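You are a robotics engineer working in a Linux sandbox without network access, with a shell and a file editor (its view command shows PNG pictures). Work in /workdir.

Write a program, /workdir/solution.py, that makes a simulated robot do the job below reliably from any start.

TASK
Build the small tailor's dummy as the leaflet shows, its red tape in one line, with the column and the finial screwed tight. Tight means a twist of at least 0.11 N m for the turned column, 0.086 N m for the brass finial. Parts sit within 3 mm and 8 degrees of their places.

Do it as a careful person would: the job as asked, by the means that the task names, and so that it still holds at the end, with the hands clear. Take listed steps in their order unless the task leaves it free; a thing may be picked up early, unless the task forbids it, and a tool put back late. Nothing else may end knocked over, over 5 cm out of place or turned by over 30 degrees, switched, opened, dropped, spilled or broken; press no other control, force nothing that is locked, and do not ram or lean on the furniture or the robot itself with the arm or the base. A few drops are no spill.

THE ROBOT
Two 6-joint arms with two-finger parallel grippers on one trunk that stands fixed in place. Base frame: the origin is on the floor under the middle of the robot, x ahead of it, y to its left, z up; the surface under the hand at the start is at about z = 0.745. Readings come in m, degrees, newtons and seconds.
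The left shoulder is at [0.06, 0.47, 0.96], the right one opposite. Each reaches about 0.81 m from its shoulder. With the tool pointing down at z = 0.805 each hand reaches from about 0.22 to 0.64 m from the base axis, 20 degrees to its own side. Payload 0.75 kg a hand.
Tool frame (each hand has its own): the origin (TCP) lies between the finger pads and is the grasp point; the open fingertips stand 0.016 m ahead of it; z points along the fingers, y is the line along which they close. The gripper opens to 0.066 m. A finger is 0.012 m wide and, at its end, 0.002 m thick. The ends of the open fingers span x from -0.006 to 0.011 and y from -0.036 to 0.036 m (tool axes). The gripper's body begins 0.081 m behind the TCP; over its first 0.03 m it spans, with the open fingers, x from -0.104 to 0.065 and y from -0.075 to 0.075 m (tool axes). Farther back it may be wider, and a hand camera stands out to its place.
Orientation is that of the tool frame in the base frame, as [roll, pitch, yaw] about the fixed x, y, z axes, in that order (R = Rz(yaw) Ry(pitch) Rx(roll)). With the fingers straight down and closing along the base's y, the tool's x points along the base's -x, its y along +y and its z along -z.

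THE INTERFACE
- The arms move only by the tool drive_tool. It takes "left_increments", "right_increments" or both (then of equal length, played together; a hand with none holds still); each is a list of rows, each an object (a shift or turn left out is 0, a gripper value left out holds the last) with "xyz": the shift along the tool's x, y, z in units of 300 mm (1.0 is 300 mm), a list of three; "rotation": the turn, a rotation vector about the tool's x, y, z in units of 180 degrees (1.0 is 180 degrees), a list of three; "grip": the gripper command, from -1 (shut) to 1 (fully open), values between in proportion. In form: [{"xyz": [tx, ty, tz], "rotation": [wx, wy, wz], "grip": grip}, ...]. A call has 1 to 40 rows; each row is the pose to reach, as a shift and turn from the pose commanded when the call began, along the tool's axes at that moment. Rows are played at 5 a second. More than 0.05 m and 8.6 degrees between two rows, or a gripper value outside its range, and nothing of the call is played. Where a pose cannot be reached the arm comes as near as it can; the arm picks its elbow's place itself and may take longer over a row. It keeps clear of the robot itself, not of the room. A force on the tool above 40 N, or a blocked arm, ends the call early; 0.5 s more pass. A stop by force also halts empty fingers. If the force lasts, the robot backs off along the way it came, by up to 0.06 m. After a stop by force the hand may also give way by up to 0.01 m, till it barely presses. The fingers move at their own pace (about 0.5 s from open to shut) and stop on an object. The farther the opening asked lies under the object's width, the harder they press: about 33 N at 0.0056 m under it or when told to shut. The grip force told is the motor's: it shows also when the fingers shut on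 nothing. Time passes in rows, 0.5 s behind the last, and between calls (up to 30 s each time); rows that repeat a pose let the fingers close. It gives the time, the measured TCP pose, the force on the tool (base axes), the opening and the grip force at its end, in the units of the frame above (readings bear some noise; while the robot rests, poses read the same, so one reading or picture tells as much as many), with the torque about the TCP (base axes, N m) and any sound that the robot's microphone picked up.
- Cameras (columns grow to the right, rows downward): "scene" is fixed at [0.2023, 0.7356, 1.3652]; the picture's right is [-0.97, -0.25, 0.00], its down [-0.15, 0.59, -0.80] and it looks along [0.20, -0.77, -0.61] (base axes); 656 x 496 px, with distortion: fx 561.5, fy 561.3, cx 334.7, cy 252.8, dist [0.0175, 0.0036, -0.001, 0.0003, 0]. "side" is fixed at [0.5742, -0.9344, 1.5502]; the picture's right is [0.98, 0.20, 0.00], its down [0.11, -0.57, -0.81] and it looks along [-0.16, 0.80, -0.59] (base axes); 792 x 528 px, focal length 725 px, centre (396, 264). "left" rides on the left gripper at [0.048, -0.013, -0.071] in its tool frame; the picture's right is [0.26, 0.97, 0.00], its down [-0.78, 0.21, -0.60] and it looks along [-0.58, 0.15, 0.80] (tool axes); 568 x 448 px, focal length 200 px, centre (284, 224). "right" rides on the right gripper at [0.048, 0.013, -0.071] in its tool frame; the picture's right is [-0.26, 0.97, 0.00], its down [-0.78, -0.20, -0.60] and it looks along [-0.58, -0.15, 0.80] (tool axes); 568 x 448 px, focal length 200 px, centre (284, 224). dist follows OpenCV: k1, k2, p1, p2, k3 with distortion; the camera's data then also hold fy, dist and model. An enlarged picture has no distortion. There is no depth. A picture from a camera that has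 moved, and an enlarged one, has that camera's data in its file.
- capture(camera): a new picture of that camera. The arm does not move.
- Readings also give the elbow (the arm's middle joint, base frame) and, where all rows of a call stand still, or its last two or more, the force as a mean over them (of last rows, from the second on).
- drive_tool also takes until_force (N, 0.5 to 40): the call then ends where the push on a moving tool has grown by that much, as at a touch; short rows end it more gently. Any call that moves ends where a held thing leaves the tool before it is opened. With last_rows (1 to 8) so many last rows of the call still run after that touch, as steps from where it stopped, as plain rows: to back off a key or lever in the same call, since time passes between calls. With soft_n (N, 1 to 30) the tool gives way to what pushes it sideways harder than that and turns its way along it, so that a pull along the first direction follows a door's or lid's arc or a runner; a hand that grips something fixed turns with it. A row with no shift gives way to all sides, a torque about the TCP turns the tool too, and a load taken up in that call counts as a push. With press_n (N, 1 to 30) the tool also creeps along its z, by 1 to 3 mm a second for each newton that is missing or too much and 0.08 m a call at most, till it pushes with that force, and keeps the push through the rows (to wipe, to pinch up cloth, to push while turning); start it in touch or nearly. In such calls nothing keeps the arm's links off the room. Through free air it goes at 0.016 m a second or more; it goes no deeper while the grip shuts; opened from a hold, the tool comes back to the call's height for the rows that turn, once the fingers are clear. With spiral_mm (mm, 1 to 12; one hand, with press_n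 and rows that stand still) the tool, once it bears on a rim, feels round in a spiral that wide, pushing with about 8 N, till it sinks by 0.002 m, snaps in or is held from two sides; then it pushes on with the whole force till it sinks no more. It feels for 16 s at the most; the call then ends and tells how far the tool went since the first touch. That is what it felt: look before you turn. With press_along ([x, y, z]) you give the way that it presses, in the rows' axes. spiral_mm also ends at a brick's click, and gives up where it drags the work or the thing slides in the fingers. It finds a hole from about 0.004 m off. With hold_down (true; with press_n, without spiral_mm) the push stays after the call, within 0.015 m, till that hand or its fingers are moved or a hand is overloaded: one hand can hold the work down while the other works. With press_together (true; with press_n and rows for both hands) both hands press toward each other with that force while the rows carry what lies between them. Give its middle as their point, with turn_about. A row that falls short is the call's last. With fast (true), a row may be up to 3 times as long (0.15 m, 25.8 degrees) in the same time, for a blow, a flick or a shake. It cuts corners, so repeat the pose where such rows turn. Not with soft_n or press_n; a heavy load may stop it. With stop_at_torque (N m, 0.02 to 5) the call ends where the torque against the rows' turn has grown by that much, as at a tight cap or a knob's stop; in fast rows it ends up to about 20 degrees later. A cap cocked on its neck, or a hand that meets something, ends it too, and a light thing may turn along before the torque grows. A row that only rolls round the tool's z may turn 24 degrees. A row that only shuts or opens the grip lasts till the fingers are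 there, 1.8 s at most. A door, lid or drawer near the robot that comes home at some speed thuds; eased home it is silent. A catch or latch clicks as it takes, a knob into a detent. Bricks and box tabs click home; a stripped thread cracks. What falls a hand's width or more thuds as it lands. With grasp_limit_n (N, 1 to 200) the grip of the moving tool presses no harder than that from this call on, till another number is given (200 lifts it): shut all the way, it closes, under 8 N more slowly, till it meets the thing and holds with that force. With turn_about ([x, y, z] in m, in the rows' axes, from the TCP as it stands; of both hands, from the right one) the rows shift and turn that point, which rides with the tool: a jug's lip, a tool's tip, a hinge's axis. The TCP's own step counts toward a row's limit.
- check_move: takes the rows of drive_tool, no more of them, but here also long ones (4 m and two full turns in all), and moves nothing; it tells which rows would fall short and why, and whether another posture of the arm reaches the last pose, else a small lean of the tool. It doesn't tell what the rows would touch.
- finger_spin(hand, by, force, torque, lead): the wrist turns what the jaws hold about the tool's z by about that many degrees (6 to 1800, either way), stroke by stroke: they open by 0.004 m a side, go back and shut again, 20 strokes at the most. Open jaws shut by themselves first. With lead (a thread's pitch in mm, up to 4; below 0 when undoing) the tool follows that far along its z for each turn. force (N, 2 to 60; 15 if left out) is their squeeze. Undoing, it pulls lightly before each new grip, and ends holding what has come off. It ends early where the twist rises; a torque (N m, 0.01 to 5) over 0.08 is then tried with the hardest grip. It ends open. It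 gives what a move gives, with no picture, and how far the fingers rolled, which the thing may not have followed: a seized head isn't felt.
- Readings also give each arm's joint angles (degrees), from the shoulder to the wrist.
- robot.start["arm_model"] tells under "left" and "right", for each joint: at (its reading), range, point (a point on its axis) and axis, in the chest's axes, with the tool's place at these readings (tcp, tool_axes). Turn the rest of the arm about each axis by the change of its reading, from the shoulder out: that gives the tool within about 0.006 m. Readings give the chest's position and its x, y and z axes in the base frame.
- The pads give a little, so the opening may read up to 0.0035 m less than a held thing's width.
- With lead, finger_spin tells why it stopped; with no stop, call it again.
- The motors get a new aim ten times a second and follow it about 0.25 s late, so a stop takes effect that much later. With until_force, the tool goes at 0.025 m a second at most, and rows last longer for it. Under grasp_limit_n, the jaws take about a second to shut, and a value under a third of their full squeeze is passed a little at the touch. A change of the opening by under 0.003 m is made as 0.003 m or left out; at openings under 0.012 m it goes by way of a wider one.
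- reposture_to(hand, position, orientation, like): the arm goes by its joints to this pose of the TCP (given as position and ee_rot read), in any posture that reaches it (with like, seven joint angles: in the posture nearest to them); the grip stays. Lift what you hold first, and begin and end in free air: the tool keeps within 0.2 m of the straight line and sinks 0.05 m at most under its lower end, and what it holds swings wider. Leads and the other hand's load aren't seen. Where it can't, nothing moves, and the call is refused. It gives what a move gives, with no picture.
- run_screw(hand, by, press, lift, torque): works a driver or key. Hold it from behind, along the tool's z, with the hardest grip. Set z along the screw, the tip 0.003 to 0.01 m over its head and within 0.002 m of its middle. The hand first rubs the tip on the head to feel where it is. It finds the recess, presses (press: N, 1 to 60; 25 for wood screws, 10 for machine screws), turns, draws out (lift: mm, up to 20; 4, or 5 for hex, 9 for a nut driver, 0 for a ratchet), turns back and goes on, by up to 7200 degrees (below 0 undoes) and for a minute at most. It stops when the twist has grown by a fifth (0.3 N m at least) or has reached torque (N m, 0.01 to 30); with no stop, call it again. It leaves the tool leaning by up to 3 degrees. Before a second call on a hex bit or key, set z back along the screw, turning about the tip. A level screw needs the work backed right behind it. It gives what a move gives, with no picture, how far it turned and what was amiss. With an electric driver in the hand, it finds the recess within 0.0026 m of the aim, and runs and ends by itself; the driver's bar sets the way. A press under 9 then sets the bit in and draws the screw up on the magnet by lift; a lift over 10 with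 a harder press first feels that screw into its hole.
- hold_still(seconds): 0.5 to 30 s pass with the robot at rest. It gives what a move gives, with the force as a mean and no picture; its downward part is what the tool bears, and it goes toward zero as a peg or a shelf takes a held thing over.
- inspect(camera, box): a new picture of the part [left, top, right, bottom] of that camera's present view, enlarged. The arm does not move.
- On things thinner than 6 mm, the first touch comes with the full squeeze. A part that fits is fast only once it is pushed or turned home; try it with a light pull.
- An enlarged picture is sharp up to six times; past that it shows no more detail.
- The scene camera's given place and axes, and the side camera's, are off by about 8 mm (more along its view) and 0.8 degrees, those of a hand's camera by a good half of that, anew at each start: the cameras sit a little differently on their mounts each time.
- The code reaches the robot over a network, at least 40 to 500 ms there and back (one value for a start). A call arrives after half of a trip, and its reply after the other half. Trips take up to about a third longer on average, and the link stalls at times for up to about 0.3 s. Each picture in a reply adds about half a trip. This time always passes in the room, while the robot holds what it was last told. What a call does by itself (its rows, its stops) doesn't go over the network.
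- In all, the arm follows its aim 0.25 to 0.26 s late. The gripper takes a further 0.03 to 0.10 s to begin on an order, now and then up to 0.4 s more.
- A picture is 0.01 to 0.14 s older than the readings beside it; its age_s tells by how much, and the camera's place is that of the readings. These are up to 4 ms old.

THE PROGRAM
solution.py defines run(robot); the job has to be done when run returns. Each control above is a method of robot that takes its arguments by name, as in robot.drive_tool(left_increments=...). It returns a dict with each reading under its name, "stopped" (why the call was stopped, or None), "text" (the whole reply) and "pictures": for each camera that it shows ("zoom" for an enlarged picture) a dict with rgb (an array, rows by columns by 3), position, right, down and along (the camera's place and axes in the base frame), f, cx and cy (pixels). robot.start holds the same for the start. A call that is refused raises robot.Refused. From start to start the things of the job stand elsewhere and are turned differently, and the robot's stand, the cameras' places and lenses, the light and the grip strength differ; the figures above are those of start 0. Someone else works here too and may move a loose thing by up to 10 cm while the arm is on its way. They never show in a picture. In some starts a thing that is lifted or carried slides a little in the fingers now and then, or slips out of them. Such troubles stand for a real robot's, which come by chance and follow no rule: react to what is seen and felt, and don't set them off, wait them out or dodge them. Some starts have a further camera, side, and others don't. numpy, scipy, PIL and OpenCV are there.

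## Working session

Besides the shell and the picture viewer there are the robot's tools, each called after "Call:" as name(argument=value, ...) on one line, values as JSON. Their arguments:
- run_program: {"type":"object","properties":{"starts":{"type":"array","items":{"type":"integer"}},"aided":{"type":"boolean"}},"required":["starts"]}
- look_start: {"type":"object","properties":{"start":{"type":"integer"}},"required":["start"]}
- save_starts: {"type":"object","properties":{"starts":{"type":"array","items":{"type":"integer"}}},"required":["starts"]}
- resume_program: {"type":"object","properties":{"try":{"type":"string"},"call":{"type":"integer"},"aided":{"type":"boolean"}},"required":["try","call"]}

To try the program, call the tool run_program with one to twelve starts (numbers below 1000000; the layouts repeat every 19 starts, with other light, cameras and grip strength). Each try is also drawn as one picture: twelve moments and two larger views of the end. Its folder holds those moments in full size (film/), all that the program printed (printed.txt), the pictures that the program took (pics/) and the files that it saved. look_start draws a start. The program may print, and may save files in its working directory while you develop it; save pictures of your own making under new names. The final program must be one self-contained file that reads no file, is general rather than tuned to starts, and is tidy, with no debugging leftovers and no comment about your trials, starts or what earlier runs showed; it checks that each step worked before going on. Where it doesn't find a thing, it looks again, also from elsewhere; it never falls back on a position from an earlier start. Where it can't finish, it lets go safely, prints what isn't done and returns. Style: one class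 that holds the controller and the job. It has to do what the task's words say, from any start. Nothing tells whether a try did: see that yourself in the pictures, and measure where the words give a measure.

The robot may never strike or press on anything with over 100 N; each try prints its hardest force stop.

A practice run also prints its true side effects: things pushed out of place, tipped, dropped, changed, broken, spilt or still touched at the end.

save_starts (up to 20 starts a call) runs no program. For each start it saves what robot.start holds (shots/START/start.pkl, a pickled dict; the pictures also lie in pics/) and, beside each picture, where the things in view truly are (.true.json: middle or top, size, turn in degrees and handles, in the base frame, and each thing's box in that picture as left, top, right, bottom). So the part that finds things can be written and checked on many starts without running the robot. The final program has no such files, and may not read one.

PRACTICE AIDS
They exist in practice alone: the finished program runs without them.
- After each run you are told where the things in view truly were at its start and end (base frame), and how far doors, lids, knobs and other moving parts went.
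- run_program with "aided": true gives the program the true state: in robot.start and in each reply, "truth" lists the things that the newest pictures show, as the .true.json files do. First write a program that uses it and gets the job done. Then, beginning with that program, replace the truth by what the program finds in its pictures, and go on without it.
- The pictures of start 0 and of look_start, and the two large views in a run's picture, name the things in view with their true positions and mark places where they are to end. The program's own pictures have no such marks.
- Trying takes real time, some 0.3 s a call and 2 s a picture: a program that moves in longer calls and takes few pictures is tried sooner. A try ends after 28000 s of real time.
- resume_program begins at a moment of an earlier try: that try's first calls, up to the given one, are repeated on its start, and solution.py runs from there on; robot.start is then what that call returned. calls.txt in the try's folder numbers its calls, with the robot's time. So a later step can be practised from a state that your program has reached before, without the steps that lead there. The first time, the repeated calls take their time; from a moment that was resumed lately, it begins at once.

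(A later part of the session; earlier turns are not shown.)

```bash
cd /workdir; ./lg.sh 043_start140 210 | grep -v "misfit\|found scene\|watch\|check_hold\|creep" | sed -n '1,200p' | awk '/ADD disc/{p=1} p' | head -40; cat src/a_geometry.py
```

```text
[819 t1045] ADD disc
[819 t1045] take left 0 disc(-0.9,-2.1,-0.3,0,0) disc [0.436, 0.524, 0.75] yaw 93.0 tilt 0
[837 t1077] held gap 30.8 disc(-0.7,-2.5,-0.3,0,0) disc [0.436, 0.524, 0.75] yaw 93.0 tilt 0
[843 t1085] STOPPED stopped in row 11 (left hand): the held thing left the tool; the commanded pose is now the measured one
[843 t1085] SOUND heard: thud
[843 t1088] recover Trouble('the left arm was stopped: stopped in row 11 (left hand): the held thing left the tool; the commanded pose is now the measured one') move_joints:1196 < travel:1322 < go:1325 < insert
[843 t1088] forget disc(-268.1,-259.9,298.8,-68.9,-75.8) put_back
[882 t1094] ADD disc
[1676 t1751] recover Trouble('the disc is nowhere to be seen') hunt:1465 < add:2075 < build:2110
[1718 t1765] ADD disc
[2463 t2394] nudge disc(-2.3,-0.4,0.3,90.8,0.6) disc [0.781, 0.538, 0.76] yaw 34.0 tilt 90
[2463 t2394] nudged False disc [0.781, 0.538, 0.76] yaw 34.0 tilt 90
[2467 t2404] ADD disc
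[2467 t2404] nudge disc(-2.3,-0.4,0.3,90.8,0.6) disc [0.781, 0.538, 0.76] yaw 34.0 tilt 90
[2467 t2404] nudged False disc [0.781, 0.538, 0.76] yaw 34.0 tilt 90
[2469 t2404] ADD disc
[2469 t2404] nudge disc(-2.3,-0.4,0.3,90.8,0.6) disc [0.781, 0.538, 0.76] yaw 34.0 tilt 90
[2469 t2404] nudged False disc [0.781, 0.538, 0.76] yaw 34.0 tilt 90
[2471 t2404] ADD disc
[2471 t2404] nudge disc(-2.3,-0.4,0.3,90.8,0.6) disc [0.781, 0.538, 0.76] yaw 34.0 tilt 90
[2471 t2404] nudged False disc [0.781, 0.538, 0.76] yaw 34.0 tilt 90
[2473 t2404] ADD disc
[2473 t2404] nudge disc(-2.3,-0.4,0.3,90.8,0.6) disc [0.781, 0.538, 0.76] yaw 34.0 tilt 90
[2473 t2404] nudged False disc [0.781, 0.538, 0.76] yaw 34.0 tilt 90
[2475 t2404] ADD disc
[2475 t2404] nudge disc(-2.3,-0.4,0.3,90.8,0.6) disc [0.781, 0.538, 0.76] yaw 34.0 tilt 90
[2475 t2404] nudged False disc [0.781, 0.538, 0.76] yaw 34.0 tilt 90
[2477 t2404] ADD disc
[2477 t2404] nudge disc(-2.3,-0.4,0.3,90.8,0.6) disc [0.781, 0.538, 0.76] yaw 34.0 tilt 90
[2477 t2404] nudged False disc [0.781, 0.538, 0.76] yaw 34.0 tilt 90
[2479 t2404] ADD disc
[2479 t2404] nudge disc(-2.3,-0.4,0.3,90.8,0.6) disc [0.781, 0.538, 0.76] yaw 34.0 tilt 90
[2479 t2404] nudged False disc [0.781, 0.538, 0.76] yaw 34.0 tilt 90
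[2481 t2404] ADD disc
[2481 t2404] nudge disc(-2.3,-0.4,0.3,90.8,0.6) disc [0.781, 0.538, 0.76] yaw 34.0 tilt 90
[2481 t2404] nudged False disc [0.781, 0.538, 0.76] yaw 34.0 tilt 90
[2483 t2404] ADD disc
[2483 t2404] nudge disc(-2.3,-0.4,0.3,90.8,0.6) disc [0.781, 0.538, 0.76] yaw 34.0 tilt 90
[2483 t2404] nudged False disc [0.781, 0.538, 0.76] yaw 34.0 tilt 90
[2483 t2404] EXC RuntimeError('enough') build:112 < run:2153 < job:70 < launch:119
"""Builds the small tailor's dummy from the parts that lie on the table.

Outlines of the parts, fitted to camera pictures, feed one Kalman filter that
holds the poses of the parts and the errors of the cameras and arms. One hand
builds; the other fetches far parts, watches the joints and steadies the work.
Lengths are in metres and angles in radians unless a comment says otherwise.
"""
import contextlib
import itertools
import math
from types import SimpleNamespace

import cv2
import numpy as np
from scipy.spatial import cKDTree
from scipy.spatial.transform import Rotation

MM, DEG = 1e-3, math.pi / 180
TABLE_Z = 0.745


# ---------------------------------------------------------------- rigid motions

def rot_x(angle):
    c, s = math.cos(angle), math.sin(angle)
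    return np.array([[1, 0, 0], [0, c, -s], [0, s, c]])


def rot_y(angle):
    c, s = math.cos(angle), math.sin(angle)
    return np.array([[c, 0, s], [0, 1, 0], [-s, 0, c]])


def rot_z(angle):
    c, s = math.cos(angle), math.sin(angle)
    return np.array([[c, -s, 0], [s, c, 0], [0, 0, 1]])


def frame(rotation=None, position=(0, 0, 0)):
    pose = np.eye(4)
    if rotation is not None:
        pose[:3, :3] = rotation
    pose[:3, 3] = position
    return pose


def shift(x=0.0, y=0.0, z=0.0):
    return frame(position=(x, y, z))


def inverse(pose):
    return frame(pose[:3, :3].T, -pose[:3, :3].T @ pose[:3, 3])


def from_vector(vector):
    """The pose for a shift and a rotation vector."""
    return frame(cv2.Rodrigues(np.array(vector[3:], float))[0], vector[:3])


def to_vector(pose):
    return np.concatenate([pose[:3, 3], Rotation.from_matrix(pose[:3, :3]).as_rotvec()])


def between(start, end):
    """Shift and rotation vector from one pose to another, in the axes of the first."""
    return to_vector(inverse(start) @ end)


def apply(pose, points):
    return np.asarray(points) @ pose[:3, :3].T + pose[:3, 3]


def unit(vectors):
    return vectors / (np.linalg.norm(vectors, axis=-1, keepdims=True) + 1e-12)


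def circle(count):
    """Level unit vectors, evenly spread."""
    return np.array([rot_z(2 * math.pi * k / count)[:, 0] for k in range(count)])


def wrap(angle):
    return (angle + math.pi) % (2 * math.pi) - math.pi


def heading(vector):
    return math.atan2(vector[1], vector[0])


def lean(pose):
    """The angle between a pose's z axis and the vertical."""
    return math.acos(np.clip(pose[2, 2], -1, 1))


def spread(shifts, turns):
    """Six standard deviations from shifts in mm and turns in degrees."""
    return np.concatenate([np.broadcast_to(shifts, 3) * MM, np.broadcast_to(turns, 3) * DEG])


# ------------------------------------------------------------------------- arms

SIDE = {'left': 1, 'right': -1}
OTHER = {'left': 'right', 'right': 'left'}
SHOULDER = {hand: np.array([0.06, 0.47 * side, 0.96]) for hand, side in SIDE.items()}
UPPER_ARM, FOREARM, WRIST_TO_TCP = np.array([0.06, 0, 0.3]), 0.3, 0.1997
FLANGE = np.array([[0.0, 0, 1], [0, 1, 0], [-1, 0, 0]])
DOWN = np.diag([-1.0, 1, -1])
JOINT_RANGE = np.array([[-170, -95, 24, -82, -98, -168], [170, 66, 160, 82, 120, 168]]) * DEG
DECK_EDGE = np.array([0.172, 0.833])
ARM_BALLS = 8
WRIST_BEND = 12 * DEG
FULL_GAP, TIP = 0.066, 0.016


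def arm_chain(hand, joints):
    """The tool pose, and a point on and the direction of every joint's axis."""
    side, shoulder = SIDE[hand], SHOULDER[hand]
    waist = rot_z(-side * joints[0])
    upper = waist @ rot_y(joints[1])
    fore = upper @ rot_y(joints[2] - math.pi / 2)
    rolled = fore @ rot_x(-side * joints[3])
    bent = rolled @ rot_y(joints[4])
    elbow = shoulder + upper @ UPPER_ARM
    wrist = elbow + fore[:, 0] * FOREARM
    tool = frame(bent @ rot_x(-side * joints[5]) @ FLANGE, wrist + bent[:, 0] * WRIST_TO_TCP)
    points = [shoulder, shoulder, elbow, wrist, wrist, wrist]
    axes = [-side * waist[:, 2], waist[:, 1], waist[:, 1],
            -side * fore[:, 0], rolled[:, 1], -side * bent[:, 0]]
    return tool, points, axes


def forward(hand, joints):
    return arm_chain(hand, joints)[0]


def solve_arm(hand, tool):
    """The joints for a tool pose; an arm that is too short points toward it."""
    side, axes = SIDE[hand], tool[:3, :3] @ FLANGE.T
    wrist = tool[:3, 3] - axes[:, 0] * WRIST_TO_TCP - SHOULDER[hand]
    upper, crank = np.linalg.norm(UPPER_ARM), math.atan2(UPPER_ARM[0], UPPER_ARM[2])
    cosine = (wrist @ wrist - upper ** 2 - FOREARM ** 2) / (2 * upper * FOREARM)
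    bend = math.acos(np.clip(cosine, -1, 1))
    pitch = (math.atan2(math.hypot(*wrist[:2]), wrist[2]) - crank
             - math.atan2(FOREARM * math.sin(bend), upper + FOREARM * math.cos(bend)))
    rest = (rot_z(heading(wrist)) @ rot_y(pitch + bend + crank - math.pi / 2)).T @ axes
    sign = 1 if rest[2, 0] <= 0 else -1
    return np.array([-side * heading(wrist), pitch, bend + crank,
                     -side * math.atan2(sign * rest[1, 0], -sign * rest[2, 0]),
                     sign * math.acos(np.clip(rest[0, 0], -1, 1)),
                     -side * math.atan2(sign * rest[0, 1], sign * rest[0, 2])])


def in_range(joints):
    """Whether a posture keeps off the joints' stops and off the straight wrist."""
    return bool(np.all((joints > JOINT_RANGE[0]) & (joints < JOINT_RANGE[1]))
                and abs(joints[4]) > WRIST_BEND)


def gravity_torques(hand, joints):
    tool, points, axes = arm_chain(hand, joints)
    shoulder, elbow, wrist = points[1:4]
    links = [(0.8, (shoulder + elbow) / 2, 2), (0.75, (elbow + wrist) / 2, 4),
             (0.9, (wrist + tool[:3, 3]) / 2, 6)]
    torques = np.zeros(6)
    for mass, centre, carriers in links:
        for j in range(carriers):
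            arm = centre - points[j]
            torques[j] += 9.81 * mass * (axes[j][1] * arm[0] - axes[j][0] * arm[1])
    return torques


def joint_lag(hand, joints, direction):
    """How far sag and friction keep joints from their command when they last moved so."""
    load = gravity_torques(hand, joints)
    sag = np.array([0, 0.15, 0.15, 0.5, 0.5, 0]) * load
    friction = np.array([0.3, 0.15, 0.3, 0.2, 0.2, 0.3]) + 0.075 * abs(load)
    return (sag - direction * friction) * DEG


def hand_spheres(gap):
    """Centres and radii of balls that cover the gripper, in the tool frame."""
    half = gap / MM / 2
    finger = [(2, 3, 11, 7), (2, 5, 0, 11), (1, 9, -15, 14), (0, 14, -35, 19), (0, 20, -60, 24)]
    balls = [(x, side * (half + y), z, r) for x, y, z, r in finger for side in (-1, 1)]
    balls += [(x, 0, -108, 32) for x in (-76, -40, 36)] + [(0, y, -108, 38) for y in (-46, 46)]
    balls += [(48, 0, -80, 28), (0, 0, -150, 52), (0, 0, -200, 48)]
    balls = np.array(balls) * MM
    return balls[:, :3], balls[:, 3]


def clears_table(tool):
    centres, radii = hand_spheres(0)
    return (apply(tool, centres)[:, 2] - radii)[radii > 0.02].min() > TABLE_Z + 5 * MM


def arm_spheres(hand, joints, gap):
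    """The tool pose, and balls that cover the gripper and then the arm, in the base frame."""
    tool, points, _ = arm_chain(hand, joints)
    centres, radii = hand_spheres(gap)
    links = np.vstack([np.linspace(points[1], points[2], 5)[2:],
                       np.linspace(points[2], points[3], 7)[1:-1]])
    return tool, np.vstack([apply(tool, centres), links]), np.append(radii, [0.045] * ARM_BALLS)


def behind_balls(points, eye, centres, radii):
    """Which points some balls hide from an eye."""
    rays, offsets = points - eye, centres - eye
    nearest = unit(rays) @ offsets.T
    along = np.clip(nearest, 0, np.linalg.norm(rays, axis=1, keepdims=True))
    beyond = np.sum(offsets ** 2, 1) - radii ** 2
    return np.any((beyond + along * (along - 2 * nearest) < 0) & (beyond > 0), 1)


def behind_deck(points, eye):
    """Which points the robot's deck hides from an eye above it."""
    rays, depth = eye - points, DECK_EDGE[1] - points[:, 2]
    crossing = points[:, 0] + rays[:, 0] * depth / np.maximum(rays[:, 2], 1e-3)
    return (depth > 0) & (rays[:, 2] > depth) & (crossing < DECK_EDGE[0])


def robot_distance(hand, points):
    """How far points are from the robot's deck and from the base of an arm."""
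    deck = np.linalg.norm(np.maximum(points[:, [0, 2]] - DECK_EDGE, 0), axis=1)
    offsets = points - SHOULDER[hand]
    base = np.hypot(np.linalg.norm(offsets[:, :2], axis=1), np.maximum(offsets[:, 2], 0))
    return np.minimum(deck - 0.005, base - 0.1)
```

View /workdir/runs/043_start140/film.png

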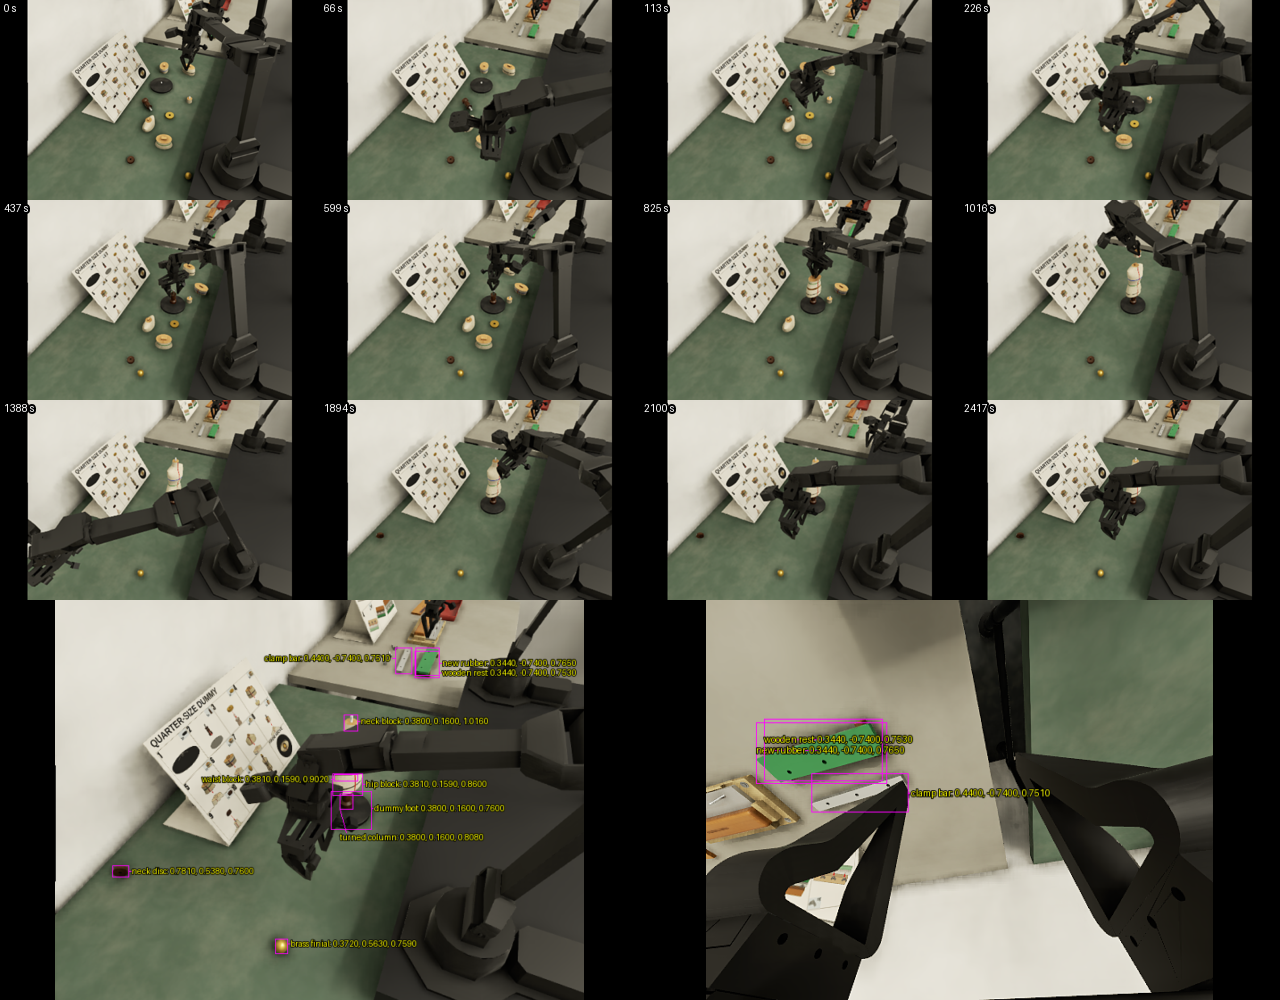

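```bash
cd /workdir; awk '/ADD disc/{p=1} p' runs/043_start140/log.txt | grep "fit " | awk '{print $1,$2,$4,$5,$6,$7,$8,$9,$10,$11,$12,$13}' > /tmp/f.txt; wc -l /tmp/f.txt; grep "n [0-9]" /tmp/f.txt | awk '$9>0.45' | head -60; grep -c None /tmp/f.txt
```

```text
2830 /tmp/f.txt
[828 t1067] 400 left disc n 73 share 0.69 sur 0.8 disc(-0.9,-2.1,-0.3,0,0)
[829 t1067] 401 scene disc n 34 share 0.87 sur 0.6 disc(-0.9,-2.7,-0.3,0,0)
[830 t1067] 402 side disc n 59 share 0.89 sur 0.1 disc(-0.8,-2.3,-0.3,0,0)
[832 t1070] 403 left disc n 89 share 0.82 sur 1.4 disc(-0.8,-2.3,-0.3,0,0)
[833 t1070] 404 side disc n 43 share 0.83 sur 1.1 disc(-0.8,-2.8,-0.3,0,0)
[839 t1079] 405 left disc n 69 share 0.82 sur 0.5 disc(-0.7,-1.8,-1,0,0.2)
[840 t1079] 406 side disc n 25 share 0.68 sur 0.1 disc(-1.4,-1.6,-1.1,0,1.5)
[1048 t1254] 755 left disc n 14 share 0.50 sur 0.3 disc(4,-3,0.4,-109,0)
[1048 t1254] 756 left disc n 14 share 0.50 sur 0.3 disc(4,-3,0.4,-109,0)
[1048 t1254] 757 left disc n 14 share 0.50 sur 0.3 disc(4,-3,0.4,-109,0)
[1474 t1606] 1497 right disc n 14 share 0.47 sur 0.1 disc(-116,282,-10.2,-34,-90)
[1474 t1606] 1499 right disc n 14 share 0.47 sur 0.1 disc(-116,282,-10.2,-34,-90)
[1474 t1606] 1500 right disc n 14 share 0.47 sur 0.1 disc(-116,282,-10.2,-34,-90)
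[1606 t1711] 1716 left disc n 34 share 0.60 sur 0.3 disc(-6,-3,0.4,-94,0)
[1606 t1711] 1717 left disc n 34 share 0.60 sur 0.3 disc(-6,-3,0.4,-94,0)
[1606 t1711] 1718 left disc n 34 share 0.60 sur 0.3 disc(-6,-3,0.4,-94,0)
[2265 t2238] 2866 left disc n 21 share 0.53 sur 0.4 disc(4,2,0.4,-94,0)
[2265 t2238] 2867 left disc n 21 share 0.53 sur 0.4 disc(4,2,0.4,-94,0)
[2265 t2238] 2868 left disc n 21 share 0.53 sur 0.4 disc(4,2,0.4,-94,0)
[2463 t2394] 3206 scene disc n 50 share 0.86 sur 0.4 disc(-1,2,0.4,86,0)
[2463 t2394] 3207 scene disc n 50 share 0.86 sur 0.4 disc(-1,2,0.4,86,0)
[2463 t2394] 3208 scene disc n 50 share 0.86 sur 0.4 disc(-1,2,0.4,86,0)
[2463 t2394] disc aside 549.2 above -258.4 lean 90.6 turn 0.0 disc(-2.3,-0.4,0.3,90.8,0.6)
[2467 t2404] disc aside 549.2 above -258.4 lean 90.6 turn 0.0 disc(-2.3,-0.4,0.3,90.8,0.6)
[2469 t2404] disc aside 549.2 above -258.4 lean 90.6 turn 0.0 disc(-2.3,-0.4,0.3,90.8,0.6)
[2471 t2404] disc aside 549.2 above -258.4 lean 90.6 turn 0.0 disc(-2.3,-0.4,0.3,90.8,0.6)
[2473 t2404] disc aside 549.2 above -258.4 lean 90.6 turn 0.0 disc(-2.3,-0.4,0.3,90.8,0.6)
[2475 t2404] disc aside 549.2 above -258.4 lean 90.6 turn 0.0 disc(-2.3,-0.4,0.3,90.8,0.6)
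[2477 t2404] disc aside 549.2 above -258.4 lean 90.6 turn 0.0 disc(-2.3,-0.4,0.3,90.8,0.6)
[2479 t2404] disc aside 549.2 above -258.4 lean 90.6 turn 0.0 disc(-2.3,-0.4,0.3,90.8,0.6)
[2481 t2404] disc aside 549.2 above -258.4 lean 90.6 turn 0.0 disc(-2.3,-0.4,0.3,90.8,0.6)
[2483 t2404] disc aside 549.2 above -258.4 lean 90.6 turn 0.0 disc(-2.3,-0.4,0.3,90.8,0.6)
1600
```

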